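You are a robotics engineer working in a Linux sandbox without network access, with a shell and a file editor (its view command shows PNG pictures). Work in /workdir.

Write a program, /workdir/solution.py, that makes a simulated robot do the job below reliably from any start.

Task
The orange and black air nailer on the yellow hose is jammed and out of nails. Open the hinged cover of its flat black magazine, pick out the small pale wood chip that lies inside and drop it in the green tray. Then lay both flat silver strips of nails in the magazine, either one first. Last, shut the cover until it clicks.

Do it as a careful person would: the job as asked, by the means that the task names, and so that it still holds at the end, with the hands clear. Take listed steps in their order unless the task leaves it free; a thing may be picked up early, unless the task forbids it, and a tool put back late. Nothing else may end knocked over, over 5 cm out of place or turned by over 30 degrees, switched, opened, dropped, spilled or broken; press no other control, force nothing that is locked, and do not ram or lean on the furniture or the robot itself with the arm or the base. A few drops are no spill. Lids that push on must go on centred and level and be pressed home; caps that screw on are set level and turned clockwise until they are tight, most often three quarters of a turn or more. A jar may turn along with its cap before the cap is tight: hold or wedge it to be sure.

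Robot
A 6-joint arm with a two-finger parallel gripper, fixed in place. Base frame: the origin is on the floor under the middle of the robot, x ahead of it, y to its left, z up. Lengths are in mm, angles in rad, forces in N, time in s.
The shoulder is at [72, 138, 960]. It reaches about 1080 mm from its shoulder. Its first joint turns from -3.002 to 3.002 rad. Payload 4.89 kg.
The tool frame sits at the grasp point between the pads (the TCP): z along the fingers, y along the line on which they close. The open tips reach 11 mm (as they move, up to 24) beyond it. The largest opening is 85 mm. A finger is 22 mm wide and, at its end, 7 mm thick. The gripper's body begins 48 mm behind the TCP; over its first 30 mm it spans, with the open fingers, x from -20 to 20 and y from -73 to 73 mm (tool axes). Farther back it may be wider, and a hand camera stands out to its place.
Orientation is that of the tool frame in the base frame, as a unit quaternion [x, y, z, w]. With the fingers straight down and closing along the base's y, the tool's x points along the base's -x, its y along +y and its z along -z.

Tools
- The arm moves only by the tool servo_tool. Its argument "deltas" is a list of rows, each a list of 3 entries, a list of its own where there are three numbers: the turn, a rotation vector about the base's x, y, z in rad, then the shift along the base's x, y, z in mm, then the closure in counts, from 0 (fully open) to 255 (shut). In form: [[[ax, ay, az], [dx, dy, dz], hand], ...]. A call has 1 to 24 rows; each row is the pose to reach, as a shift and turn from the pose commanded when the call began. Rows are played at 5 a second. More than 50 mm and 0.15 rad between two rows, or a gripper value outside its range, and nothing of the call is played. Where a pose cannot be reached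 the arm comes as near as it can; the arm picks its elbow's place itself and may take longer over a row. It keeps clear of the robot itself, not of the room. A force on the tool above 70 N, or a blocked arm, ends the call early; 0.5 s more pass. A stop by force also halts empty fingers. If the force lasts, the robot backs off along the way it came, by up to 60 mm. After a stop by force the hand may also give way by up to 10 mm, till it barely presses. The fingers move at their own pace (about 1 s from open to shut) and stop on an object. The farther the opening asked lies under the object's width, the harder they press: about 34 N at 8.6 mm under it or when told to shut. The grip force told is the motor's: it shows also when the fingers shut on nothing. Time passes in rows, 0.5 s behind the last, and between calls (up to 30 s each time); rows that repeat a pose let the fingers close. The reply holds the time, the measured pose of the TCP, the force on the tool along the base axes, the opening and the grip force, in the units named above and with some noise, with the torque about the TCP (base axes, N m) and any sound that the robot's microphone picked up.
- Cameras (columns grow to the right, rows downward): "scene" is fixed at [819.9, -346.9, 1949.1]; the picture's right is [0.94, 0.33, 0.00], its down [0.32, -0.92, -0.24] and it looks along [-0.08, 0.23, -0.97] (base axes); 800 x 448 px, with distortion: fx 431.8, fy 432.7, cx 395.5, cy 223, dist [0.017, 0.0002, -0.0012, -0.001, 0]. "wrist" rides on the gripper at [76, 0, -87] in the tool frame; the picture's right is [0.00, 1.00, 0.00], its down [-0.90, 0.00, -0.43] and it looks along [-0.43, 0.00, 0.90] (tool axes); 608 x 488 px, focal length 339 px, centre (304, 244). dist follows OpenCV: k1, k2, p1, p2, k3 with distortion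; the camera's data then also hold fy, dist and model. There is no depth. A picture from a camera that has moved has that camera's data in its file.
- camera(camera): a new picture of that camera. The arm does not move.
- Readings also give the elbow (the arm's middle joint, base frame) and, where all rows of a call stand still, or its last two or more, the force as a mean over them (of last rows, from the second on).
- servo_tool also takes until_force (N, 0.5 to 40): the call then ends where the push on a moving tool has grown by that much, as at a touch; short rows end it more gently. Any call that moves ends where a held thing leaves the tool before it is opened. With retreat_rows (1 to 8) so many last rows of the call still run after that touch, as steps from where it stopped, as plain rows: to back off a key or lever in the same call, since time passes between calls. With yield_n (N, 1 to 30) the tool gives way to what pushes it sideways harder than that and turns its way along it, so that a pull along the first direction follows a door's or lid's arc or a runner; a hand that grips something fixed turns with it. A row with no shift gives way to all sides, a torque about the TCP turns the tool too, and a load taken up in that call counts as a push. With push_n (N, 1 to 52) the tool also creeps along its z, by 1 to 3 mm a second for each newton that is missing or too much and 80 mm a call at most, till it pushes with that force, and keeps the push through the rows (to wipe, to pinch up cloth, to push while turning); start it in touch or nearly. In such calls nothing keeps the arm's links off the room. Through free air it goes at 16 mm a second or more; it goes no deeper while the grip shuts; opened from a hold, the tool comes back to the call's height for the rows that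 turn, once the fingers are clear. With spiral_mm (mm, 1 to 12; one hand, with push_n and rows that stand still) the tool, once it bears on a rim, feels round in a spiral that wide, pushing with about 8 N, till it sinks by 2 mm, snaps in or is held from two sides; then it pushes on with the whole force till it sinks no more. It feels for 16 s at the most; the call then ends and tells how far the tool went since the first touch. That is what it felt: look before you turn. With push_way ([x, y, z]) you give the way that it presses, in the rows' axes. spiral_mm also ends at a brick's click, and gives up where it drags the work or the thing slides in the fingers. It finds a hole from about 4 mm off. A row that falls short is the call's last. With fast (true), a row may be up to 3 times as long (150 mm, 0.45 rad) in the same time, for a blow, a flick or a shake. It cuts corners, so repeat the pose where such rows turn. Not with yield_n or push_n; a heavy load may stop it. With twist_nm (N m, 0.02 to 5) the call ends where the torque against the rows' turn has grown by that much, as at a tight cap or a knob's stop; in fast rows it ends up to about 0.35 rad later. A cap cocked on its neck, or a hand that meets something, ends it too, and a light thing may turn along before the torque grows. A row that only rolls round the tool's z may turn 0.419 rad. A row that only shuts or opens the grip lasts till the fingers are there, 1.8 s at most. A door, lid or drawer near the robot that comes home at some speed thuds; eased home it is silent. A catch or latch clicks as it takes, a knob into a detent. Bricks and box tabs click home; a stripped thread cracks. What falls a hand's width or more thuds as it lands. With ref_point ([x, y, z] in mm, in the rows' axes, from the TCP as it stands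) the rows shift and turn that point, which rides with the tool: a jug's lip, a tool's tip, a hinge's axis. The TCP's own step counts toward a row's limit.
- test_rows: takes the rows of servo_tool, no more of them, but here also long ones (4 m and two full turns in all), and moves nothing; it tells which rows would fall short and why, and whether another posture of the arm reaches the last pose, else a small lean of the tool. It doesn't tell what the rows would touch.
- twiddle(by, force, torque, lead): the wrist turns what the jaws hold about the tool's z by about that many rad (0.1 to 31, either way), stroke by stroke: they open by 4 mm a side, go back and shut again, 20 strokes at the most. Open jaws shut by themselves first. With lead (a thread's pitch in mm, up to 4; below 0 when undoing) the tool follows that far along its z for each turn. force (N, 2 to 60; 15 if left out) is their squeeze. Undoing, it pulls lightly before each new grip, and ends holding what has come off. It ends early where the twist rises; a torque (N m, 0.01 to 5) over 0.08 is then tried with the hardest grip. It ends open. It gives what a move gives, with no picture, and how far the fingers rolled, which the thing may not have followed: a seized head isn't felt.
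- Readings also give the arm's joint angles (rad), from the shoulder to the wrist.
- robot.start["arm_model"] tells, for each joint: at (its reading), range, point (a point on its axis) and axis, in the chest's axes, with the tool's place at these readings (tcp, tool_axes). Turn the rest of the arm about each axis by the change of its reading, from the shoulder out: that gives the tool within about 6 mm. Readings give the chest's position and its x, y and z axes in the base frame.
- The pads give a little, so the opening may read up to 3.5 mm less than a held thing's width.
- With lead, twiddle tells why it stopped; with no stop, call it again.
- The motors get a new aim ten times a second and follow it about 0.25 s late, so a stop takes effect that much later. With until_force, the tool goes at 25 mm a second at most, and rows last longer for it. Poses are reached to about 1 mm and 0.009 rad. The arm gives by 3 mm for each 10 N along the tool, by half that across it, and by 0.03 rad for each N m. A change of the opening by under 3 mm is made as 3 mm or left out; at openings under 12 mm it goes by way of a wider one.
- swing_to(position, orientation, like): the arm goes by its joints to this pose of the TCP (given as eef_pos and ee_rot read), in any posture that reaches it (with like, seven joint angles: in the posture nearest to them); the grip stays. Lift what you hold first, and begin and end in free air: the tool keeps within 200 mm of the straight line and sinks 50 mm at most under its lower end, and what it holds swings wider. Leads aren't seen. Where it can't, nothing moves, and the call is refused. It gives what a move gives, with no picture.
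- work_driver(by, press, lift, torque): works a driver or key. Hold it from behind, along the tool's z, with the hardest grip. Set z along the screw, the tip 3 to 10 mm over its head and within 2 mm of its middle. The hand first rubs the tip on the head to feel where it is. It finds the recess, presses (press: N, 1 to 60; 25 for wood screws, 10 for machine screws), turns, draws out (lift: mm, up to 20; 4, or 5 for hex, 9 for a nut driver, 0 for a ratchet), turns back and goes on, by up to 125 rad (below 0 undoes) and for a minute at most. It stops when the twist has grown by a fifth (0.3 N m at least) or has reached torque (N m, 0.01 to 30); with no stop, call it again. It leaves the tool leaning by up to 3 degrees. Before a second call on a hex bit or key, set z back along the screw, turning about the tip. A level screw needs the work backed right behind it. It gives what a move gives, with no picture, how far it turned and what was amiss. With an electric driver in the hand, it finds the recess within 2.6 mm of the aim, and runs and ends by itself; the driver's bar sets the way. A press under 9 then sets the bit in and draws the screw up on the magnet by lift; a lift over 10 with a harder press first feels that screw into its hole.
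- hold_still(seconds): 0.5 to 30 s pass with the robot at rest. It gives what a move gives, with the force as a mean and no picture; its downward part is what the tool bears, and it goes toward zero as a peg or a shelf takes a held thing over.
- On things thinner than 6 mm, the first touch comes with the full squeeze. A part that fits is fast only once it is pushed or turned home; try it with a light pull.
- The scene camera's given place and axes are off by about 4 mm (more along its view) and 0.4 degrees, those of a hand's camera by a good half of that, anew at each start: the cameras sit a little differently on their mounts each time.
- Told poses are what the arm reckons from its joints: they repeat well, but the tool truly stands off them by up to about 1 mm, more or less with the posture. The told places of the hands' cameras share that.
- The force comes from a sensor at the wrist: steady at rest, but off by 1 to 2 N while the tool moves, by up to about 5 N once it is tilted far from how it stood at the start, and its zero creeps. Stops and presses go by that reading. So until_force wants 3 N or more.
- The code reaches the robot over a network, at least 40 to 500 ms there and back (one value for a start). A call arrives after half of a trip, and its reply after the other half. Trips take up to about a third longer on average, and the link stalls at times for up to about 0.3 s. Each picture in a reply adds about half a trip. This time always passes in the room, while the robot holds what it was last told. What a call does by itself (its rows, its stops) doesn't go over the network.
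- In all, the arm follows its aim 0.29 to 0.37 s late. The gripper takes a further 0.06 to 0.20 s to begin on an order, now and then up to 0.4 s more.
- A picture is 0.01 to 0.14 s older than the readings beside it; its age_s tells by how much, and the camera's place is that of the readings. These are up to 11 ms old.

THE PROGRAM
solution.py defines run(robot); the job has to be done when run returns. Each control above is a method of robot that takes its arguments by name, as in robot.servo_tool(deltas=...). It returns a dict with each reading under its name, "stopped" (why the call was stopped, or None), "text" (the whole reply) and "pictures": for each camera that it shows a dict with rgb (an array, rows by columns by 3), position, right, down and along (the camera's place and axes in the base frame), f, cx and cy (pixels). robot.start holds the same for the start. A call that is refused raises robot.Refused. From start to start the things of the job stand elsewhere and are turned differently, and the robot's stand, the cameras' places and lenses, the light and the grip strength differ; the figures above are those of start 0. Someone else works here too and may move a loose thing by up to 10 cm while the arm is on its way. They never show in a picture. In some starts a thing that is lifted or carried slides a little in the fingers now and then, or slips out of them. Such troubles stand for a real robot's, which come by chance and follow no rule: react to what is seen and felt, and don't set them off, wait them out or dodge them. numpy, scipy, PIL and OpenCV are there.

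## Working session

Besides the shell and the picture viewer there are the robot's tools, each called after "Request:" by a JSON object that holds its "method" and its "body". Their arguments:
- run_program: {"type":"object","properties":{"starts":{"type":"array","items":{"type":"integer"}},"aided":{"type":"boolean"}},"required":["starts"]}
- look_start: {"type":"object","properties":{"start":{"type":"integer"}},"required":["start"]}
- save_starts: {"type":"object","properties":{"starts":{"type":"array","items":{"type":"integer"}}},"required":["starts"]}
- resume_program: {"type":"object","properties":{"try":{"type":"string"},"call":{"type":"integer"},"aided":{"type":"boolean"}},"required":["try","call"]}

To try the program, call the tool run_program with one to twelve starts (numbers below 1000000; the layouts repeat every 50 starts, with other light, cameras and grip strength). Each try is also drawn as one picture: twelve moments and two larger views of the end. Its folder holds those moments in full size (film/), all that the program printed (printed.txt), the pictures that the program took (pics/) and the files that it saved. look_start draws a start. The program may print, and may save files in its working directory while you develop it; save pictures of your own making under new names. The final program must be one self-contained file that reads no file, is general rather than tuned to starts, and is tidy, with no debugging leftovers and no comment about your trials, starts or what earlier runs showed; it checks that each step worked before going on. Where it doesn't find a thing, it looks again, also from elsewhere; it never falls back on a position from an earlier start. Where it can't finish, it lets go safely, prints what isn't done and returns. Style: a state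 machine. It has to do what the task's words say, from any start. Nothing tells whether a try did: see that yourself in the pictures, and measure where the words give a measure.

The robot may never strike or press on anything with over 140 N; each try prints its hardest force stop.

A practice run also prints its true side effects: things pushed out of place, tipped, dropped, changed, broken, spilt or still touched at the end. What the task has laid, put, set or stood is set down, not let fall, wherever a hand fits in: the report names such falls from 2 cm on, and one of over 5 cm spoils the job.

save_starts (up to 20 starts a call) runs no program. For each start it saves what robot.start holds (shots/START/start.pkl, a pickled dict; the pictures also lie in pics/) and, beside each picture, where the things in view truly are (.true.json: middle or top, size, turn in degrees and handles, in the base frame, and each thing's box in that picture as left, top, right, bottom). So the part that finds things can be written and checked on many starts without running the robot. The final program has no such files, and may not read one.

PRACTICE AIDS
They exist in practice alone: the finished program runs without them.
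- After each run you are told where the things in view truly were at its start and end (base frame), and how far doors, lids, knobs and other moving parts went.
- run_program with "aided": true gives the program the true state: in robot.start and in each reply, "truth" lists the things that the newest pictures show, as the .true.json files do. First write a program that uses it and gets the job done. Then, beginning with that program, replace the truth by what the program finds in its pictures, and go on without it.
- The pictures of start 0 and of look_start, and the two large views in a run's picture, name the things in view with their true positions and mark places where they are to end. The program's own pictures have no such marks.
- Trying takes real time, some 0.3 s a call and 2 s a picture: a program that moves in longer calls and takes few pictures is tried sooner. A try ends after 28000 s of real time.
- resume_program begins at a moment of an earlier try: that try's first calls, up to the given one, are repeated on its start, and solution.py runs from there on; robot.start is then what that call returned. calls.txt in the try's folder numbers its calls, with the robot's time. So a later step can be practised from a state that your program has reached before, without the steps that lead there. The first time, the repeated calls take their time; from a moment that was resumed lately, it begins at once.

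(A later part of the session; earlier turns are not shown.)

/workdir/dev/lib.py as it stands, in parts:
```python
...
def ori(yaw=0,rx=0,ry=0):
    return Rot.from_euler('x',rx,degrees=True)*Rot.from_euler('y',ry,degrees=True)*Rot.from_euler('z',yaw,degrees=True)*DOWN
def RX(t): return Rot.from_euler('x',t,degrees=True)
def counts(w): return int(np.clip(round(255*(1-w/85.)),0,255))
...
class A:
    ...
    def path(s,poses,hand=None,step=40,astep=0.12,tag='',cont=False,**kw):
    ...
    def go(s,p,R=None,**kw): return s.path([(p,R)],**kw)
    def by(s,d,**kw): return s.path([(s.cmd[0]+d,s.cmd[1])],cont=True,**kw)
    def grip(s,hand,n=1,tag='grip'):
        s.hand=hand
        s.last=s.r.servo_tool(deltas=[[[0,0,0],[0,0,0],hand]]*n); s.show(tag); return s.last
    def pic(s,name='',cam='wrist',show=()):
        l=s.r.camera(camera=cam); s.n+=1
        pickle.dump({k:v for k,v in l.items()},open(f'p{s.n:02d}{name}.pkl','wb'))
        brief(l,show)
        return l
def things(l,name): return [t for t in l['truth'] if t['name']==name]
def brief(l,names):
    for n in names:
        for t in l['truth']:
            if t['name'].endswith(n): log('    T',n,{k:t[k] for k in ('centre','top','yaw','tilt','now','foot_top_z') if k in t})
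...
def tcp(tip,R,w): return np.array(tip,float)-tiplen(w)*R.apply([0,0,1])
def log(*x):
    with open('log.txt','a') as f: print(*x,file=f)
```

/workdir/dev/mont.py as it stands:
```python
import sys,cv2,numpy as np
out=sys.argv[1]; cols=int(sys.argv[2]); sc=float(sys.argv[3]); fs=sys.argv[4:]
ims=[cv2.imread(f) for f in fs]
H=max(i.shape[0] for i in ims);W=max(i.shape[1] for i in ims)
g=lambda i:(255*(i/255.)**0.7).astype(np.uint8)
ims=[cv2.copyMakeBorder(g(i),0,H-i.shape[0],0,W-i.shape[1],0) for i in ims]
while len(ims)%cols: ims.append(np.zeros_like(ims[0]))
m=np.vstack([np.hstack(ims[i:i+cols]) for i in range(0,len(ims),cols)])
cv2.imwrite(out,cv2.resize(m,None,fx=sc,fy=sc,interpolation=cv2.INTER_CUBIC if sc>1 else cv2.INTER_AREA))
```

```bash
cd /workdir; cut -c1-230 runs/012_start12/log.txt
```

```text
 t 2.3 p [-60.1  -0.4 209.1] err [-0.1 -0.4 -0.9] [ 0.   0.1 -0.1] F [-0.2, 0.2, 0.0] M [-0.04, -0.03, 0.01] w 85.3 g 0.1 []
 t 6.8 p [  0.2 -19.6 151.1] err [0.2 0.4 1.1] [0.1 0.1 0.2] F [-0.7, 0.1, 0.5] M [-0.02, -0.09, 0.02] w 85.3 g 0.0 []
 t 11.4 p [-19.9   0.5 149.7] err [ 0.1  0.5 -0.3] [ 0.1 -0.2  0.1] F [0.0, -0.4, -0.1] M [0.06, 0.01, -0.01] w 85.3 g 0.1 []
 t 16.0 p [  0.2  19.2 150. ] err [ 0.2 -0.8  0. ] [ 0.1 -0.2 -0.3] F [-0.2, 0.0, 0.1] M [-0.01, -0.03, 0.01] w 58.5 g 0.1 []
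 t 19.6 p [ 9.6 74.5 68.3] err [-0.4  0.6  0.3] [-0.1  0.3 -0.1] F [1.8, 1.7, 1.1] M [-0.05, 0.25, -0.18] w 58.5 g 0.1 []
 t 22.2 p [ 9.6 40.7 44.6] err [-0.4 -0.4 -0.4] [-0.1 -0.1 -0.1] F [1.7, 1.6, 1.1] M [-0.06, 0.26, -0.19] w 58.5 g 0.1 []
grip t 24.5 p [ 9.5 40.8 44.8] err [-0.5 -0.3 -0.2] [-0.1  0.  -0. ] F [1.73, 1.98, 1.34] M [-0.08, 0.35, -0.45] w 40.0 g 40.9 []
arc50 t 29.4 p [ 9.8 -5.4 91.5] err [-0.2  0.3  0.1] [ 0.3 -0.2  0.2] F [-0.77, 3.66, 0.78] M [0.12, -0.21, 0.07] w 40.0 g 39.7 []
    T cover {'centre': [831.0, -107.0, 946.0], 'now': 49.8}
    T magazine {'top': [820.0, -97.0, 900.0], 'yaw': 90.0}
grip t 31.9 p [ 9.7 -5.8 91.8] err [-0.3 -0.1  0.4] [ 0.2 -0.2  0.3] F [0.15, 0.69, 0.09] M [-0.1, 0.05, -0.01] w 58.5 g 0.0 []
 t 33.6 p [ 10.3  -2.6 130.3] err [ 0.3 -0.4 -0.9] [-0.2  0.2 -0.2] F [-0.3, 0.9, -0.2] M [-0.14, -0.03, 0.0] w 58.5 g 0.1 []
    T cover {'centre': [831.0, -107.0, 946.0], 'now': 50.4}
 t 37.0 p [10.5 71.5 77.7] err [0.5 0.3 0.3] [-0.2 -0.3 -0. ] F [2.1, 1.7, 0.5] M [-0.15, 0.29, -0.24] w 0.0 g 25.6 []
    T cover {'centre': [831.0, -107.0, 946.0], 'now': 50.4}
    T chip {'centre': [820.0, -97.0, 902.0], 'yaw': -90.0, 'tilt': 0, 'foot_top_z': [900.0, 903.0]}
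 t 39.7 p [ 9.4 36.4 57. ] err [-0.6  0.   0.2] [ 0.   0.3 -0. ] F [1.7, 1.8, 0.9] M [-0.07, 0.25, -0.19] w 0.0 g 25.4 []
push50 t 41.6 p [ 8.9 31.5 62.1] err [-1.1  0.3 -0.3] [-0.1  0.2 -0. ] F [1.94, 1.63, 1.0] M [-0.05, 0.27, -0.21] w 0.0 g 25.7 []
    T cover {'centre': [831.0, -107.0, 946.0], 'now': 50.4}
push60 t 43.5 p [ 9.3 23.5 68.1] err [-0.7 -0.3 -0.1] [-0.1  0.2 -0. ] F [1.94, 2.04, 0.63] M [-0.11, 0.26, -0.2] w 0.0 g 31.3 []
    T cover {'centre': [831.0, -112.0, 949.0], 'now': 59.8}
push75 t 45.5 p [ 9.8 11.5 73.5] err [-0.2  0.4 -0.8] [-0.1  0.2 -0. ] F [1.85, 2.31, 0.73] M [-0.11, 0.25, -0.17] w 0.0 g 31.3 []
    T cover {'centre': [831.0, -120.0, 953.0], 'now': 74.0}
push85 t 47.4 p [ 9.1  1.5 75.9] err [-0.9 -0.4 -0.6] [-0.1  0.2 -0. ] F [1.92, 2.01, 0.9] M [-0.06, 0.26, -0.2] w 0.0 g 30.5 []
    T cover {'centre': [831.0, -127.0, 954.0], 'now': 85.0}
push92 t 49.3 p [ 9.7 -4.4 76.9] err [-0.3  0.3 -0.1] [-0.1  0.2 -0. ] F [1.84, 2.27, 0.95] M [-0.13, 0.25, -0.18] w 0.0 g 31.0 []
    T cover {'centre': [831.0, -131.0, 954.0], 'now': 91.5}
push96 t 51.1 p [ 9.7 -8.  76. ] err [-0.3  0.4 -0.9] [ 0.   0.3 -0. ] F [1.83, 3.5, 1.16] M [-0.1, 0.28, -0.2] w 0.0 g 30.9 []
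    T cover {'centre': [831.0, -133.0, 954.0], 'now': 95.0}
 t 52.5 p [  9.1  31.7 106.9] err [-0.9  0.1 -0. ] [-0.1  0.1 -0.1] F [1.9, 1.3, 0.5] M [-0.1, 0.27, -0.22] w 0.0 g 25.6 []
 t 55.4 p [  0.6  30.  140.3] err [0.6 0.  0.3] [ 0.2 -0.1  0.2] F [-0.3, 0.6, -0.4] M [-0.09, -0.03, 0.0] w 20.0 g 0.1 []
    T cover {'centre': [831.0, -133.0, 954.0], 'now': 95.0}
    T chip {'centre': [820.0, -97.0, 902.0], 'yaw': -90.0, 'tilt': 0, 'foot_top_z': [900.0, 903.0]}
    T magazine {'top': [820.0, -97.0, 900.0], 'yaw': 90.0}
 t 59.9 p [-20.3   9.5 139.6] err [-0.3 -0.5 -0.4] [ 0.1 -0.2 -0.2] F [0.5, 0.6, -0.2] M [-0.08, 0.08, 0.01] w 20.0 g 0.0 []
 t 64.5 p [ -0.4  10.4 139.7] err [-0.4  0.4 -0.3] [0.2 0.1 0.2] F [0.3, -0.2, 0.1] M [0.02, 0.04, 0.02] w 20.0 g 0.1 []
 t 66.6 p [ 0.4  0.6 63.6] err [ 0.4 -0.4 -0.6] [0.2 0.1 0.3] F [0.2, 0.0, 0.0] M [0.01, 0.02, 0.01] w 20.0 g 0.1 []
 t 68.9 p [-0.2  1.1 30.7] err [-0.2  0.1  0.5] [-0.2  0.1 -0.2] F [0.0, 0.3, 1.0] M [-0.04, 0.0, 0.01] w 20.0 g 0.1 []
touch t 70.9 p [ 0.2  1.2 24.9] err [0. 0. 0.] [0. 0. 0.] F [-0.1, 0.2, 0.7] M [-0.01, -0.01, 0.01] w 20.0 g 0.1 ['stopped in row 5: the force on the tool changed by as much as was asked; the commanded pose now lies on the ro']
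 t 72.2 p [ 0.2  1.2 24.9] err [ 0.   0.  -0.5] [0. 0. 0.] F [-0.3, 0.3, 0.3] M [-0.03, -0.03, 0.01] w 20.0 g 0.1 []
grip t 74.3 p [ 0.3  1.2 25. ] err [ 0.1  0.  -0.4] [0. 0. 0.] F [-0.04, 0.44, 0.51] M [-0.04, -0.05, 0.01] w 8.1 g 40.9 []
 t 76.0 p [ 0.   1.3 54.8] err [-0.2  0.1 -0.6] [0. 0. 0.] F [-0.6, 0.0, 0.1] M [-0.01, -0.07, 0.0] w 8.1 g 40.6 []
    T chip {'centre': [820.0, -97.0, 932.0], 'yaw': -90.0, 'tilt': 1, 'foot_top_z': [930.0, 933.0]}
 t 78.1 p [ 0.  41.5 85.1] err [-0.2  0.3 -0.3] [-0.2  0.   0. ] F [-0.1, -0.1, -0.2] M [0.02, -0.01, 0.0] w 8.1 g 40.4 []
 t 81.0 p [151.  222.3  86.8] err [-0.1  0.  -0. ] [-0.1 -0.3 -0.1] F [-0.3, 0.6, -0.3] M [-0.07, -0.04, 0.01] w 8.1 g 40.5 []
    T chip {'centre': [975.0, 125.0, 964.0], 'yaw': -141.0, 'tilt': 13, 'foot_top_z': [960.0, 968.0]}
 t 83.3 p [151.1 222.1  26.5] err [-0.  -0.2 -0.3] [-0.1 -0.1  0. ] F [-0.3, 0.2, -0.1] M [-0.02, -0.04, 0.02] w 8.1 g 40.9 []
touch t 85.8 p [150.9 222.3  10.8] err [0. 0. 0.] [0. 0. 0.] F [-0.3, 0.2, 0.9] M [-0.02, -0.05, 0.02] w 8.1 g 40.4 ['stopped in row 7: the force on the tool changed by as much as was asked; the commanded pose now lies on the ro']
 t 87.1 p [151.  221.9  13. ] err [ 0.1 -0.4  0.2] [0. 0. 0.] F [-0.4, 0.5, -0.2] M [-0.05, -0.04, 0.0] w 8.1 g 41.1 []
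grip t 89.2 p [151.  221.9  12.9] err [ 0.1 -0.4  0.1] [0. 0. 0.] F [-0.33, 0.29, -0.32] M [0.01, -0.03, 0.02] w 24.7 g 0.0 []
 t 90.7 p [151.6 222.1  86.4] err [ 0.5 -0.2 -0.4] [-0.2  0.1 -0. ] F [-0.5, 0.8, -0.3] M [-0.11, -0.07, -0.01] w 24.7 g 0.0 []
    T chip {'centre': [976.0, 125.0, 885.0], 'yaw': -143.0, 'tilt': 0, 'foot_top_z': [884.0, 887.0]}
 t 96.7 p [-80.4  20.  170.2] err [-0.4 -0.   0.2] [-0.1  0.2 -0.1] F [0.2, -0.3, 0.0] M [0.05, 0.04, 0.0] w 46.0 g 0.0 []
 t 99.2 p [-130.2 -199.8  260.4] err [-0.2  0.2  0.4] [-0.   0.1 -0.2] F [-0.1, 0.2, -0.2] M [-0.04, 0.0, 0.0] w 46.0 g 0.2 []
 t 103.3 p [-197.5  -94.5  130.3] err [0.5 0.5 0.3] [-0.1  0.2  0.3] F [0.2, 0.1, 0.4] M [-0.01, 0.04, 0.0] w 16.1 g 0.1 []
   S [-198.  -95.  -19.] 13.0 0 [880.0, 882.0]
 t 105.5 p [-197.8  -94.8   53.6] err [ 0.2  0.2 -0.8] [ 0.  -0.2  0.1] F [0.3, 0.0, 1.0] M [-0.01, 0.05, 0.01] w 16.1 g 0.2 []
 t 107.8 p [-198.2  -95.4   12.7] err [-0.2 -0.4  0.3] [ 0.  -0.2  0.1] F [-0.2, 0.1, 0.3] M [-0.02, -0.02, 0.01] w 16.1 g 0.0 []
touch t 110.0 p [-198.4  -95.5    5.9] err [0. 0. 0.] [0. 0. 0.] F [-0.1, -0.1, 0.9] M [-0.04, -0.02, 0.01] w 16.1 g 0.1 ['stopped in row 6: the force on the tool changed by as much as was asked; the commanded pose now lies on the
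 t 111.3 p [-198.4  -95.5    5.8] err [0.  0.  2.9] [-0.1 -0.1 -0. ] F [-1.0, 0.6, 6.7] M [0.02, 0.05, 0.01] w 16.1 g 0.1 []
 t 118.9 p [-222.9  -95.6    5.5] err [ 1.1 -0.6  2.6] [-0.2 -0.5 -0.3] F [2.6, 0.1, 6.4] M [-0.03, 0.05, -0.03] w 16.1 g 0.0 []
 t 120.5 p [-223.9  -94.6   72.9] err [0.1 0.4 0. ] [-0.3  0.1 -0.3] F [-0.5, 0.3, 0.0] M [-0.04, -0.06, 0.0] w 42.1 g 0.2 []
 t 121.7 p [-224.   -94.7   72.6] err [ 0.   0.3 -0.3] [-0.2  0.1 -0.3] F [0.02, 0.02, -0.07] M [0.05, 0.0, -0.01] w 42.1 g 0.1 []
   S [-217.  -97.  -19.] 31.0 0 [880.0, 882.0]
 t 125.3 p [-235.8  -66.6   22.3] err [-0.3 -0.5 -0.1] [-0.3 -0.2  0.1] F [0.0, 0.0, 0.2] M [0.0, 0.0, 0.01] w 42.1 g 0.1 []
 t 127.6 p [-235.2  -65.9    2.4] err [0. 0. 0.] [0. 0. 0.] F [-0.2, -0.3, 0.8] M [0.02, -0.03, 0.0] w 42.1 g 0.2 ['stopped in row 5: the force on the tool changed by as much as was asked; the commanded pose now lies on the ro']
grip t 134.7 p [-234.9  -66.     5.2] err [ 0.3 -0.1  2.8] [-0.1 -0.1 -0. ] F [0.36, 0.51, 6.08] M [-0.04, 0.05, 0.02] w 26.8 g 0.4 []
 t 136.4 p [-235.1  -65.9   17.3] err [ 0.1  0.  -0.1] [ 0.2  0.  -0. ] F [-0.2, -0.3, 0.0] M [0.05, -0.01, -0.01] w 26.8 g 0.1 []
   S [-216.  -97.  -19.] 30.0 0 [880.0, 882.0]
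 t 141.7 p [-35.4  80.2  69.9] err [ 0.6  0.2 -0.1] [ 0.1  0.1 -0.3] F [-0.4, 0.2, -0.1] M [-0.03, -0.06, 0.0] w 26.8 g 0.0 []
   S [-216.  -97.  -19.] 30.0 0 [880.0, 882.0]
 t 144.2 p [-36.3  15.2  66.9] err [-0.3  0.2  0.4] [ 0.  -0.3  0.3] F [0.7, 1.2, -0.1] M [-0.19, 0.15, -0.06] w 26.8 g 0.1 []
    T cover {'centre': [831.0, -133.0, 954.0], 'now': 95.0}
   S [-216.  -97.  -19.] 30.0 0 [880.0, 882.0]
 t 146.3 p [-36.8   5.1  49.4] err [-0.8 -0.4 -0.1] [0.  0.2 0.3] F [1.0, 1.1, 0.2] M [-0.16, 0.2, -0.06] w 26.8 g 0.1 []
    T cover {'centre': [831.0, -133.0, 954.0], 'now': 95.0}
   S [-216.  -97.  -19.] 30.0 0 [880.0, 882.0]
touch t 150.4 p [-36.3   5.2  30.1] err [0. 0. 0.] [0. 0. 0.] F [0.7, 0.8, 1.0] M [-0.06, 0.13, -0.05] w 26.8 g 0.0 ['stopped in row 13: the force on the tool changed by as much as was asked; the commanded pose now lies on the r']
    T cover {'centre': [831.0, -133.0, 954.0], 'now': 95.0}
    T magazine {'top': [820.0, -97.0, 900.0], 'yaw': 90.0}
   S [-216.  -97.  -19.] 30.0 0 [880.0, 882.0]
 t 152.4 p [-36.3   5.2  31.1] err [0. 0. 0.] [ 0. -0.  0.] F [1.0, 0.7, 0.4] M [-0.09, 0.18, -0.06] w 26.8 g 0.1 []
grip t 154.5 p [-36.2   4.4  31.7] err [ 0.1 -0.8  0.6] [-0.1 -0.  -0.1] F [0.86, -0.9, 2.08] M [-0.15, 0.23, -0.11] w 35.6 g 0.0 []
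    T cover {'centre': [831.0, -132.0, 954.0], 'now': 95.0}
    T magazine {'top': [820.0, -96.0, 900.0], 'yaw': 90.0}
   S [-216.  -97.  -19.] 30.0 0 [880.0, 882.0]
 t 157.0 p [-36.3   8.1  45.7] err [ 0.  -0.1 -0.4] [-0.1 -0.  -0.1] F [0.5, 0.9, -0.6] M [-0.19, 0.14, -0.05] w 35.9 g 0.0 []
   S [-216.  -97.  -19.] 30.0 0 [880.0, 882.0]
 t 158.5 p [-36.5  28.1  96.1] err [-0.2 -0.1  0. ] [-0.1 -0.  -0.1] F [0.8, 0.8, -0.1] M [-0.13, 0.17, -0.06] w 35.9 g 0.1 []
    T strip {'centre': [604.0, -195.0, 881.0], 'yaw': 30.0, 'tilt': 0, 'foot_top_z': [880.0, 882.0]}
    T strip {'centre': [682.0, -387.0, 881.0], 'yaw': 87.0, 'tilt': 0, 'foot_top_z': [880.0, 882.0]}
    T cover {'centre': [831.0, -132.0, 954.0], 'now': 95.0}
    T magazine {'top': [820.0, -96.0, 900.0], 'yaw': 90.0}
 t 161.1 p [-20.    9.9 140.7] err [ 0.  -0.1  0.7] [-0.2  0.1 -0.1] F [0.1, -0.1, 0.1] M [0.02, 0.01, 0.01] w 35.9 g 0.1 []
 t 164.6 p [-138.  -288.6  129.7] err [ 0.   0.4 -0.3] [ 0.1 -0.3 -0.1] F [0.2, 0.2, 0.3] M [-0.03, 0.04, -0.01] w 16.1 g 0.1 []
   S [-138. -289.  -19.] 87.0 0 [880.0, 882.0]
 t 166.7 p [-137.9 -289.8   53.8] err [ 0.1 -0.8 -0.6] [ 0.   0.3 -0.1] F [0.0, -0.1, 0.0] M [0.0, 0.02, 0.0] w 16.1 g 0.0 []
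 t 169.0 p [-137.8 -288.8   12.8] err [0.2 0.2 0.4] [ 0.1 -0.2 -0.1] F [0.1, 0.0, 0.3] M [0.01, 0.03, 0.01] w 16.1 g 0.1 []
touch t 171.1 p [-137.5 -289.1    5.9] err [0. 0. 0.] [0. 0. 0.] F [0.1, 0.3, 1.4] M [-0.04, 0.01, 0.02] w 16.1 g 0.0 ['stopped in row 6: the force on the tool changed by as much as was asked; the commanded pose now lies on the ro
 t 172.4 p [-137.5 -289.1    5.8] err [0.  0.  2.9] [0. 0. 0.] F [-0.6, 0.5, 6.0] M [0.04, 0.07, 0.0] w 16.1 g 0.0 []
 t 177.2 p [-223.1 -288.9    5.7] err [0.9 0.1 2.8] [-0.1 -0.1  0.1] F [2.6, 0.4, 6.4] M [-0.07, 0.0, 0.01] w 16.1 g 0.1 []
 t 178.7 p [-224.4 -288.2   73.3] err [-0.4  0.8  0.4] [-0.1 -0.   0.1] F [0.1, 0.1, 0.0] M [-0.02, 0.01, -0.01] w 42.1 g 0.1 []
 t 179.9 p [-224.4 -288.3   73. ] err [-0.4  0.7  0.1] [ 0.  -0.   0.1] F [-0.13, 0.02, 0.07] M [-0.03, -0.01, -0.02] w 42.1 g 0.2 []
   S [-224. -289.  -19.] 90.0 0 [880.0, 882.0]
 t 182.1 p [-259.6 -288.9   22.7] err [0.4 0.1 0.3] [ 0.  -0.1  0.1] F [-0.2, -0.3, 0.4] M [0.05, -0.03, 0.01] w 42.1 g 0.1 []
 t 184.2 p [-260.2 -289.7    0.4] err [-0.2 -0.7 -0.3] [-0.   0.   0.1] F [-0.2, 0.1, 0.1] M [0.0, -0.02, 0.0] w 42.1 g 0.1 []
grip t 187.0 p [-260.3 -289.7    0.5] err [-0.3 -0.7 -0.2] [-0.1  0.   0.1] F [-0.26, 0.1, 0.35] M [0.0, 0.0, 0.02] w 32.0 g 19.4 []
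 t 188.7 p [-260.5 -289.2   15.4] err [-0.5 -0.2 -0.3] [-0.1  0.   0.1] F [0.0, 0.2, -0.2] M [-0.01, 0.01, -0.01] w 32.0 g 19.5 []
   S [-224. -289.   -4.] 90.0 0 [895.0, 897.0]
 t 193.7 p [-35.8  80.4  70. ] err [0.2 0.4 0. ] [0.  0.  0.1] F [-0.7, 0.3, -0.5] M [-0.04, -0.08, 0.0] w 32.0 g 19.7 []
   S [ 1. 81. 50.] 90.0 0 [949.0, 951.0]
 t 196.2 p [-35.9  14.7  67.2] err [ 0.1 -0.3  0.7] [ 0.2  0.1 -0.2] F [0.7, 1.5, 0.0] M [-0.19, 0.16, -0.05] w 32.0 g 19.5 []
    T cover {'centre': [831.0, -132.0, 954.0], 'now': 95.0}
   S [ 1.  7. 49.] 90.0 25 [941.0, 957.0]
 t 198.3 p [-36.2   5.7  48.6] err [-0.2  0.2 -0.9] [-0.3  0.2  0.1] F [0.3, 1.1, 0.2] M [-0.13, 0.12, -0.02] w 32.0 g 19.8 []
    T cover {'centre': [831.0, -132.0, 954.0], 'now': 95.0}
   S [ 0. -2. 30.] 91.0 25 [923.0, 938.0]
touch t 202.3 p [-36.6   5.4  30.7] err [0. 0. 0.] [0. 0. 0.] F [0.8, 0.9, 1.4] M [-0.12, 0.12, -0.04] w 32.0 g 20.3 ['stopped in row 12: the force on the tool changed by as much as was asked; the commanded pose now lies on the r'
    T cover {'centre': [831.0, -132.0, 954.0], 'now': 95.0}
    T magazine {'top': [820.0, -96.0, 900.0], 'yaw': 90.0}
   S [ 0. -3. 12.] 91.0 25 [905.0, 920.0]
 t 204.2 p [-36.4   5.1  31.6] err [ 0.2 -0.3 -0.1] [0. 0. 0.] F [0.6, 1.0, 0.4] M [-0.11, 0.13, -0.04] w 32.0 g 19.5 []
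grip t 206.2 p [-36.4   4.8  31.9] err [ 0.2 -0.6  0.2] [0. 0. 0.] F [0.78, -0.82, 1.06] M [-0.14, 0.15, -0.07] w 35.6 g 0.0 []
    T cover {'centre': [831.0, -132.0, 954.0], 'now': 95.0}
    T magazine {'top': [820.0, -96.0, 900.0], 'yaw': 90.0}
   S [-1. -6.  1.] 90.0 0 [900.0, 902.0]
 t 208.7 p [-36.2   8.6  46.5] err [ 0.4  0.2 -0.2] [0. 0. 0.] F [0.6, 0.5, -0.2] M [-0.1, 0.13, -0.05] w 35.9 g 0.0 []
   S [-1. -6.  1.] 90.0 0 [900.0, 902.0]
 t 210.2 p [-36.3  28.5  97. ] err [0.3 0.1 0.3] [0. 0. 0.] F [0.8, 1.3, -0.1] M [-0.2, 0.16, -0.07] w 35.9 g 0.1 []
    T strip {'centre': [604.0, -195.0, 881.0], 'yaw': 30.0, 'tilt': 0, 'foot_top_z': [880.0, 882.0]}
    T strip {'centre': [819.0, -104.0, 901.0], 'yaw': 90.0, 'tilt': 0, 'foot_top_z': [900.0, 902.0]}
    T cover {'centre': [831.0, -131.0, 954.0], 'now': 95.0}
    T magazine {'top': [820.0, -96.0, 900.0], 'yaw': 90.0}
 t 212.7 p [-20.2  10.1 140.5] err [-0.2  0.1  0.5] [-0.  -0.3 -0.1] F [-0.1, 0.6, 0.1] M [-0.07, 0.01, 0.0] w 35.9 g 0.0 []
 t 214.9 p [-39.2 -62.5 141.9] err [ 0.  -0.5 -0. ] [ 0.2 -0.1  0. ] F [-0.4, 0.5, 0.0] M [-0.05, -0.03, 0.0] w 0.0 g 29.6 []
 t 216.8 p [-39.  -56.1  91.7] err [ 0.2  0.4 -0.3] [ 0.1 -0.1  0. ] F [-0.2, 0.1, 0.1] M [0.0, -0.01, 0.02] w 0.0 g 32.1 []
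    T cover {'centre': [831.0, -131.0, 954.0], 'now': 95.0}
push95 t 219.1 p [-39.2 -45.1  92.5] err [ 0.   0.4 -0.5] [0.1 0.  0. ] F [-0.1, -0.1, -0.1] M [0.03, 0.0, 0.02] w 0.0 g 32.1 []
    T cover {'centre': [831.0, -129.0, 954.0], 'now': 90.7}
push85 t 220.9 p [-38.9 -36.4  94. ] err [ 0.3  0.  -0.5] [0.1 0.  0. ] F [-0.8, -0.1, -0.3] M [-0.02, -0.1, 0.01] w 0.0 g 32.2 []
    T cover {'centre': [831.0, -124.0, 954.0], 'now': 82.9}
push75 t 222.6 p [-39.5 -26.5  93.7] err [-0.3  0.5 -0.7] [0.1 0.  0. ] F [-0.6, 0.2, 0.0] M [-0.02, -0.07, 0.02] w 0.0 g 31.8 []
    T cover {'centre': [831.0, -118.0, 953.0], 'now': 74.0}
push60 t 224.5 p [-38.8 -13.2  89.8] err [ 0.4 -0.2 -1.2] [0.1 0.  0. ] F [-0.6, 0.0, -0.4] M [-0.04, -0.08, 0.02] w 0.0 g 31.8 []
    T cover {'centre': [831.0, -111.0, 950.0], 'now': 60.9}
push45 t 226.4 p [-39.4  -0.4  83.1] err [-0.2 -0.3 -0.5] [0.1 0.  0. ] F [-0.7, 0.4, 0.1] M [-0.04, -0.1, 0.01] w 0.0 g 31.8 []
    T cover {'centre': [831.0, -104.0, 944.0], 'now': 47.2}
push30 t 228.3 p [-39.5  10.2  71.7] err [-0.3 -0.1 -1. ] [0.1 0.  0. ] F [-0.1, 0.1, 0.2] M [-0.02, 0.02, 0.02] w 0.0 g 32.2 []
    T cover {'centre': [831.0, -97.0, 937.0], 'now': 30.8}
push20 t 230.1 p [-39.2  15.5  63.2] err [ 0.   0.1 -0.6] [ 0.1 -0.1  0. ] F [-0.2, 0.6, -0.2] M [-0.07, -0.04, 0.01] w 0.0 g 32.0 []
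    T cover {'centre': [831.0, -94.0, 931.0], 'now': 20.3}
push10 t 231.7 p [-39.   19.2  53.2] err [ 0.2  0.5 -0.9] [0.1 0.  0. ] F [0.1, 0.5, 0.3] M [-0.05, 0.03, 0.02] w 0.0 g 32.4 []
    T cover {'centre': [831.0, -93.0, 924.0], 'now': 9.3}
push5 t 233.2 p [-39.2  20.2  48.3] err [ 0.   0.6 -0.8] [0.1 0.  0. ] F [-0.8, 0.3, -0.2] M [-0.02, -0.1, 0.02] w 0.0 g 32.3 []
    T cover {'centre': [831.0, -92.0, 920.0], 'now': 3.6}
press t 236.8 p [-38.9  20.6  43.9] err [0.3 1.  6.8] [0.  0.2 0. ] F [-1.8, 3.5, 14.2] M [0.04, 0.15, -0.01] w 0.0 g 31.1 ['heard: click']
    T cover {'centre': [831.0, -92.0, 918.0], 'now': -0.0}
 t 238.4 p [-39.   19.4 136.1] err [ 0.2 -0.2 -1. ] [-0.1  0.2 -0. ] F [-0.5, 0.7, -0.8] M [-0.09, -0.07, 0.0] w 0.0 g 31.9 []
    T strip {'centre': [604.0, -195.0, 881.0], 'yaw': 30.0, 'tilt': 0, 'foot_top_z': [880.0, 882.0]}
    T strip {'centre': [20200.0, -63850.0, -99999.0], 'yaw': 90.0, 'tilt': 0, 'foot_top_z': [-100000.0, -99998.0]}
    T cover {'centre': [831.0, -92.0, 918.0], 'now': -0.0}
    T magazine {'top': [820.0, -96.0, 900.0], 'yaw': 90.0}
```

```bash
cd /workdir; ls runs/012_start12/pics/*.png | wc -l; ls runs/012_start12/pics/*.png | head -3; f=(runs/012_start12/pics/*wrist.png); echo ${f[@]} | tr ' ' '\n' | sed 's/.*\///' | tr '\n' ' '; python dev/mont.py v/a.png 3 0.85 ${f[1]} ${f[2]} ${f[3]} ${f[4]} ${f[5]} ${f[6]} ${f[8]} ${f[9]} ${f[10]}
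```

```text
43
runs/012_start12/pics/000_scene.png
runs/012_start12/pics/000_wrist.png
runs/012_start12/pics/002_wrist.png
000_wrist.png 002_wrist.png 005_wrist.png 007_wrist.png 010_wrist.png 013_wrist.png 020_wrist.png 023_wrist.png 036_wrist.png 038_wrist.png 041_wrist.png 043_wrist.png 051_wrist.png 054_wrist.png 062_wrist.png 066_wrist.png 069_wrist.png 071_wrist.png 081_wrist.png 085_wrist.png 089_wrist.png 091_wrist.png 094_wrist.png 096_wrist.png 099_wrist.png 102_wrist.png 106_wrist.png 108_wrist.png 110_wrist.png 112_wrist.png 121_wrist.png 124_wrist.png 128_wrist.png 130_wrist.png 132_wrist.png 135_wrist.png 137_wrist.png 140_wrist.png 144_wrist.png 146_wrist.png 149_wrist.png 163_wrist.png 
```

View /workdir/v/a.png

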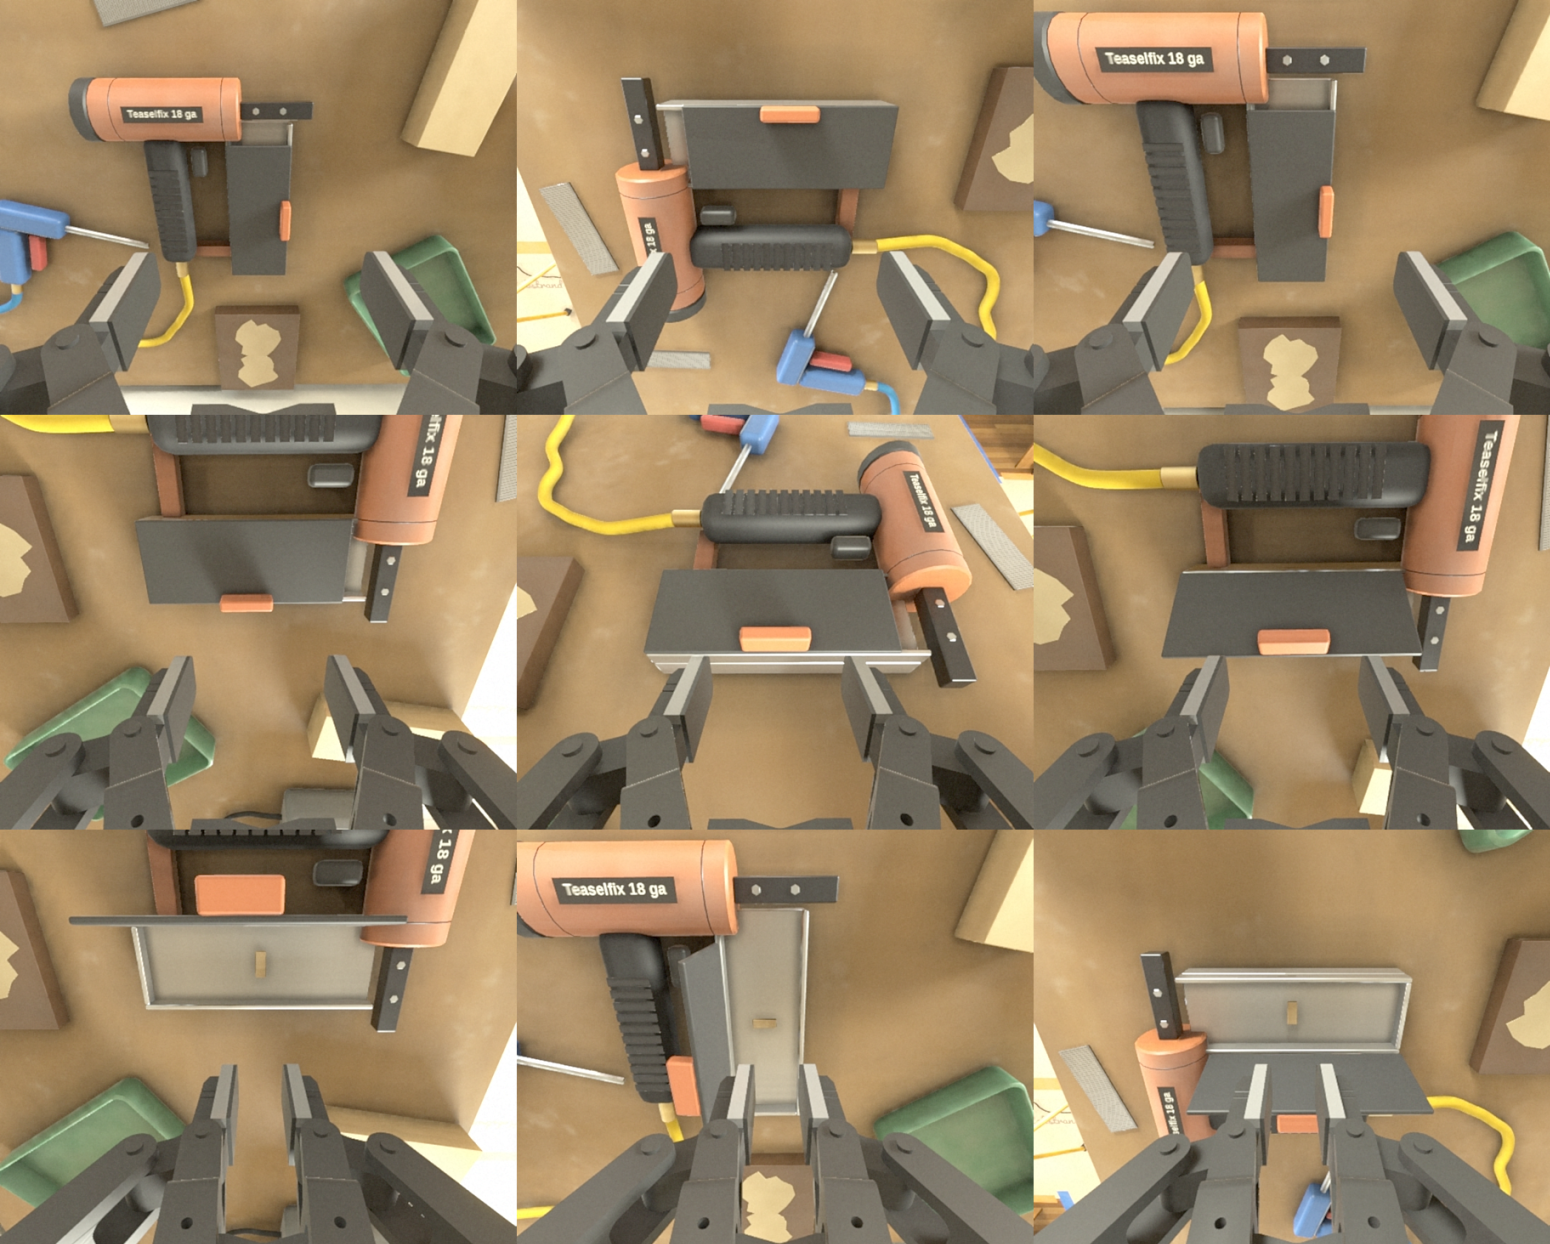

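```bash
cd /workdir; p=runs/012_start12/pics; python dev/mont.py v/a.png 3 0.8 $p/066_wrist.png $p/110_wrist.png $p/121_wrist.png $p/124_wrist.png $p/130_wrist.png $p/137_wrist.png $p/140_wrist.png $p/146_wrist.png $p/163_wrist.png
```

```text
(no output)
```

View /workdir/v/a.png

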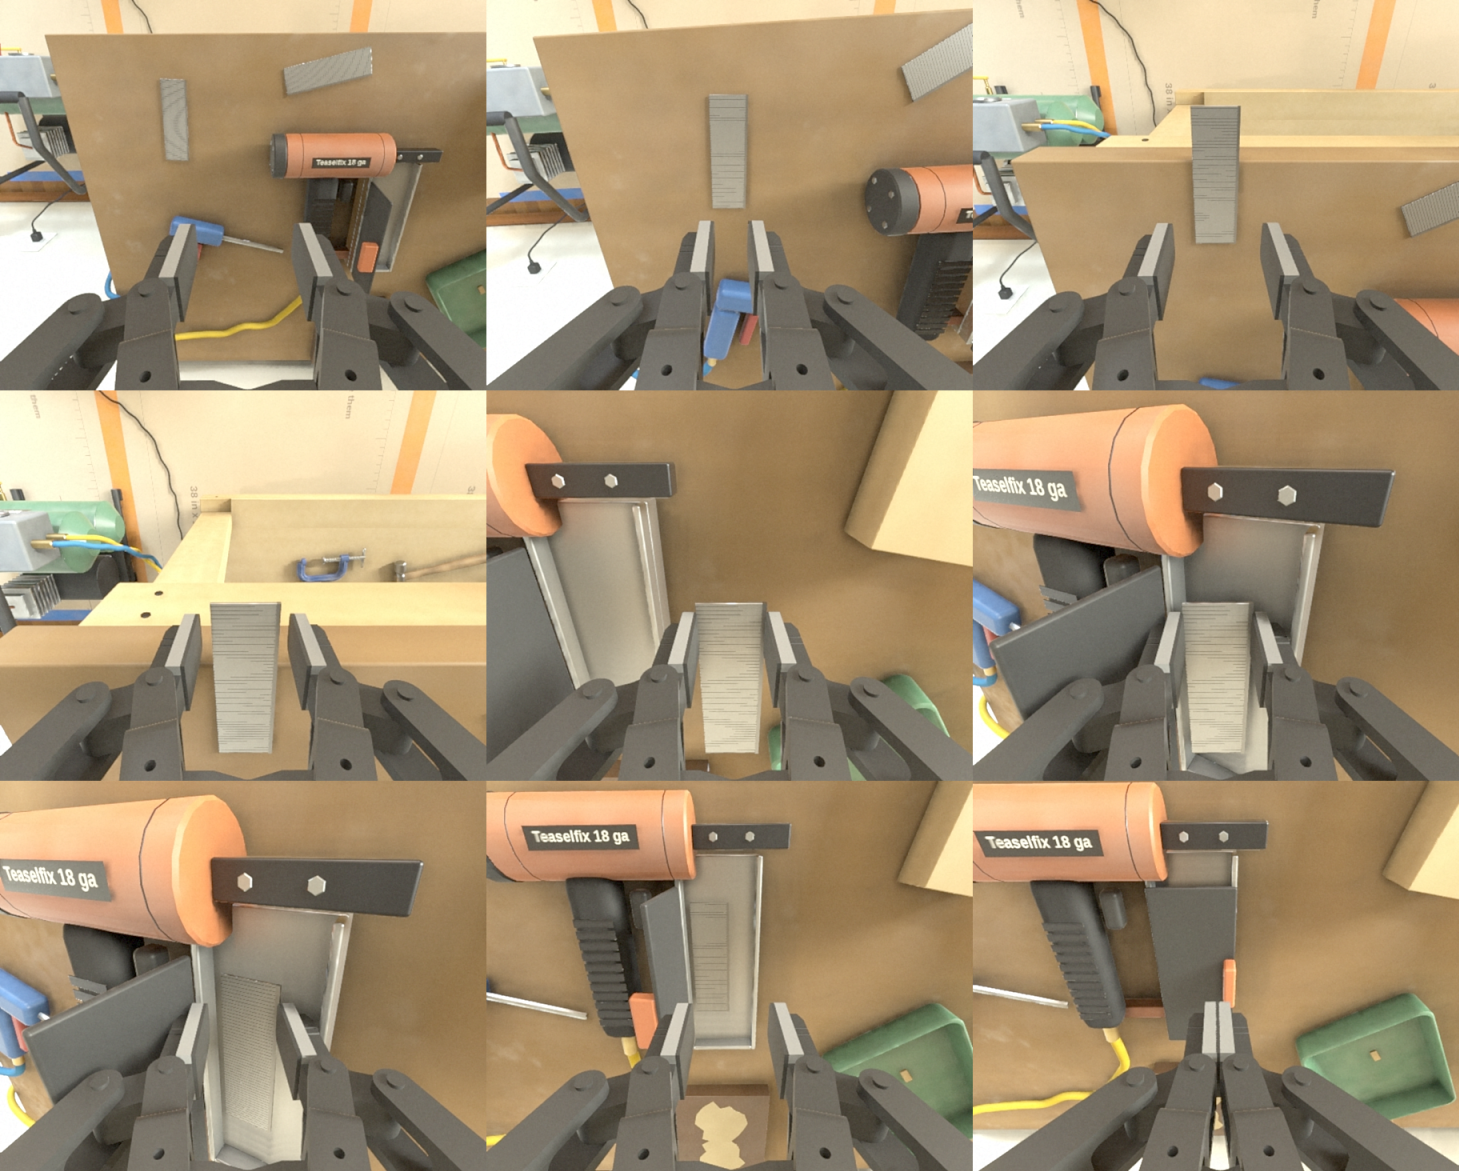

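```bash
cd /workdir; sed -n 60,68p runs/012_start12/calls.txt | cut -c1-150; cat > dev/t10.py <<'EOF'
def run(robot):
    a=A(robot,counts(46)); l=a.pic(); M=np.array(things(l,'nailer magazine')[0]['top']); a.M=M
    S=things(l,'brad strip')
    def strip(near,l=None):
        l=l or a.last
        s=min(things(l,'brad strip'),key=lambda t:np.linalg.norm(np.array(t['centre'])-near)); log('   S',np.array(s['centre'])-M,s['yaw'],s['tilt'],s['foot_top_z']); return s
    for i,st in enumerate(sorted(S,key=lambda t:t['centre'][0])):
        c=np.array(st['centre']); c[2]=880; phi=(st['yaw']+180)%180-90; end=90 if phi<0 else -90; R=ori(phi+end); W=60
        a.go(c+[0,0,120],R,hand=counts(W)); st=strip(c,a.pic())
        a.go(tcp(c+[0,0,8],R,W),R,step=25)
        a.by([0,0,-12],step=2,until_force=3,tag='touch'); a.by([0,0,-3]); z=a.cmd[0][2]
        if i==1:
            a.path([(a.cmd[0],ori(phi+end+60))],astep=.1,cont=True); strip(c)
        a.path([(a.cmd[0],ori(end))],astep=.1,cont=True); strip(c)
        goal=np.array([M[0]-240+16,c[1],z])
        a.path([(goal,ori(end))],step=8,cont=True); strip(goal)
        a.by([0,0,15],step=8); strip(goal)
        a.go(goal+[0,0,70],ori(0),hand=counts(42)); st=strip(goal,a.pic())
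        c=np.array(st['centre']); c[2]=880; yaw=(st['yaw']+180)%180-90; R=ori(yaw)
        g=c+ori(yaw).apply([-36,0,0])
        a.go(tcp(g+[0,0,20],R,42),R); a.go(tcp(g+[0,0,-5],R,32),R,step=5,until_force=4); a.pic()
        a.grip(counts(27),3); a.by([10,0,15],step=6); a.pic(); strip(a.p)
        a.path([(a.p+[30,0,10],ori(0)),(M+[-190,100,45],ori(0)),(M+[-36,80,60],ori(0))]); a.pic(); strip(a.p)
        roll,y0=((-20,-2.5),(-16,-1))[i]
        R=ori(0,roll)
        a.go(tcp(M+[-36,30,36],R,32),R)
        a.go(tcp(M+[-36,y0,30],R,32),R,step=10); a.pic(show=['cover']); strip(a.p)
        a.by([0,0,-28],step=3,until_force=3,tag='touch'); a.pic(show=['cover','magazine']); strip(a.p)
        a.by([0,0,1]); a.grip(counts(36),3); a.pic(show=['cover','magazine']); strip(a.p)
        a.by([0,3,15],step=5); strip(a.p)
        a.by([0,20,50]); a.pic(show=['strip','cover','magazine'])
        a.go(M+[-20,10,140],ori(0)); a.pic()
    a.go(M+[0,0,110],ori(-90)); a.pic()
    R=ori(0,0,-10); H=M+[-35,-32,18]
    a.go(tcp(H+[0,-30,100],R,0),R,hand=255)
    tip=lambda t,r,h: H+RX(t).apply([0,r,h])
    a.go(tcp(tip(95,52,20),R,0),R,step=15)
    a.path([(tcp(tip(t,52,2+7*np.sin(np.radians(t))),R,0),R) for t in (95,85,75,65,55,45,35,25,15,10,5,5)],cont=True)
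    l=a.by([0,0,-12],step=1,until_force=15,tag='press'); brief(l,['cover'])
    a.by([0,0,100]); a.pic(show=['strip','cover','magazine'])
EOF
cat dev/lib.py dev/t10.py > solution.py
```

```text
60 117.2 s servo_tool
61 118.9 s servo_tool
62 120.5 s servo_tool
63 121.7 s servo_tool
64 122.1 s camera
65 125.3 s servo_tool
66 127.6 s servo_tool
67 128.1 s camera
68 134.7 s servo_tool
```

Request:
{"method": "resume_program", "body": {"try": "012_start12", "call": 65, "aided": true}}

```text
start 12: the program ran to its end; ended at 264 s after 72 calls; force stops 0; side effects: none; picture: runs/013_start12/film.png
truly, at the start (base frame, mm): nailer magazine cover middle [831.0, -94.0, 918.0], turned to -0.0 degrees (shut 0.0, open 95.0); sorting tray middle [991.0, 127.0, 897.0], turned -146.0 degrees; brad strip middle [622.0, -193.0, 881.0], turned 13.0 degrees; nailer magazine top [820.0, -98.0, 900.0], turned 90.0 degrees; brad strip middle [682.0, -387.0, 881.0], turned 87.0 degrees; nailing block middle [680.0, 100.0, 899.0], turned -10.0 degrees; brad nailer trigger middle [770.0, -158.0, 910.0], slid to -0.0 (shut 0.0, open 6.0); brad nailer middle [803.0, -154.0, 909.0], turned 90.0 degrees; spare charger middle [730.0, 320.0, 905.0], turned -94.0 degrees
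truly, at the end (base frame, mm): nailer magazine cover middle [831.0, -92.0, 918.0], turned to -0.0 degrees (shut 0.0, open 95.0); wood chip middle [976.0, 125.0, 885.0], turned -143.0 degrees; sorting tray middle [991.0, 127.0, 897.0], turned -146.0 degrees; brad strip middle [597.0, -196.0, 881.0], turned 89.0 degrees; nailer magazine top [820.0, -95.0, 900.0], turned 90.0 degrees; brad strip middle [599.0, -387.0, 881.0], turned 74.0 degrees; brad nailer trigger middle [770.0, -156.0, 910.0], slid to -0.0 (shut 0.0, open 6.0); brad nailer middle [803.0, -152.0, 909.0], turned 90.0 degrees; nailing block middle [680.0, 100.0, 899.0], turned -10.0 degrees; walnut panel middle [1080.0, -100.0, 889.0], turned 0.0 degrees; blow gun trigger middle [891.0, -375.0, 892.0], slid to -0.0 (shut 0.0, open 8.0); blow gun middle [911.0, -335.0, 892.0], turned 75.0 degrees; spare charger middle [730.0, 320.0, 905.0], turned -94.0 degrees
truly, parts that move: nailer magazine cover turns from 0 (shut) to 95 (open) degrees: -0 at the start, -0 to 95 on the way, -0 at the end; brad nailer trigger slides from 0 (shut) to 6 (open) mm: -0 at the start, -0 to -0 on the way, -0 at the end; blow gun trigger slides from 0 (shut) to 8 (open) mm: -0 at the start, -0 to -0 on the way, -0 at the end
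```

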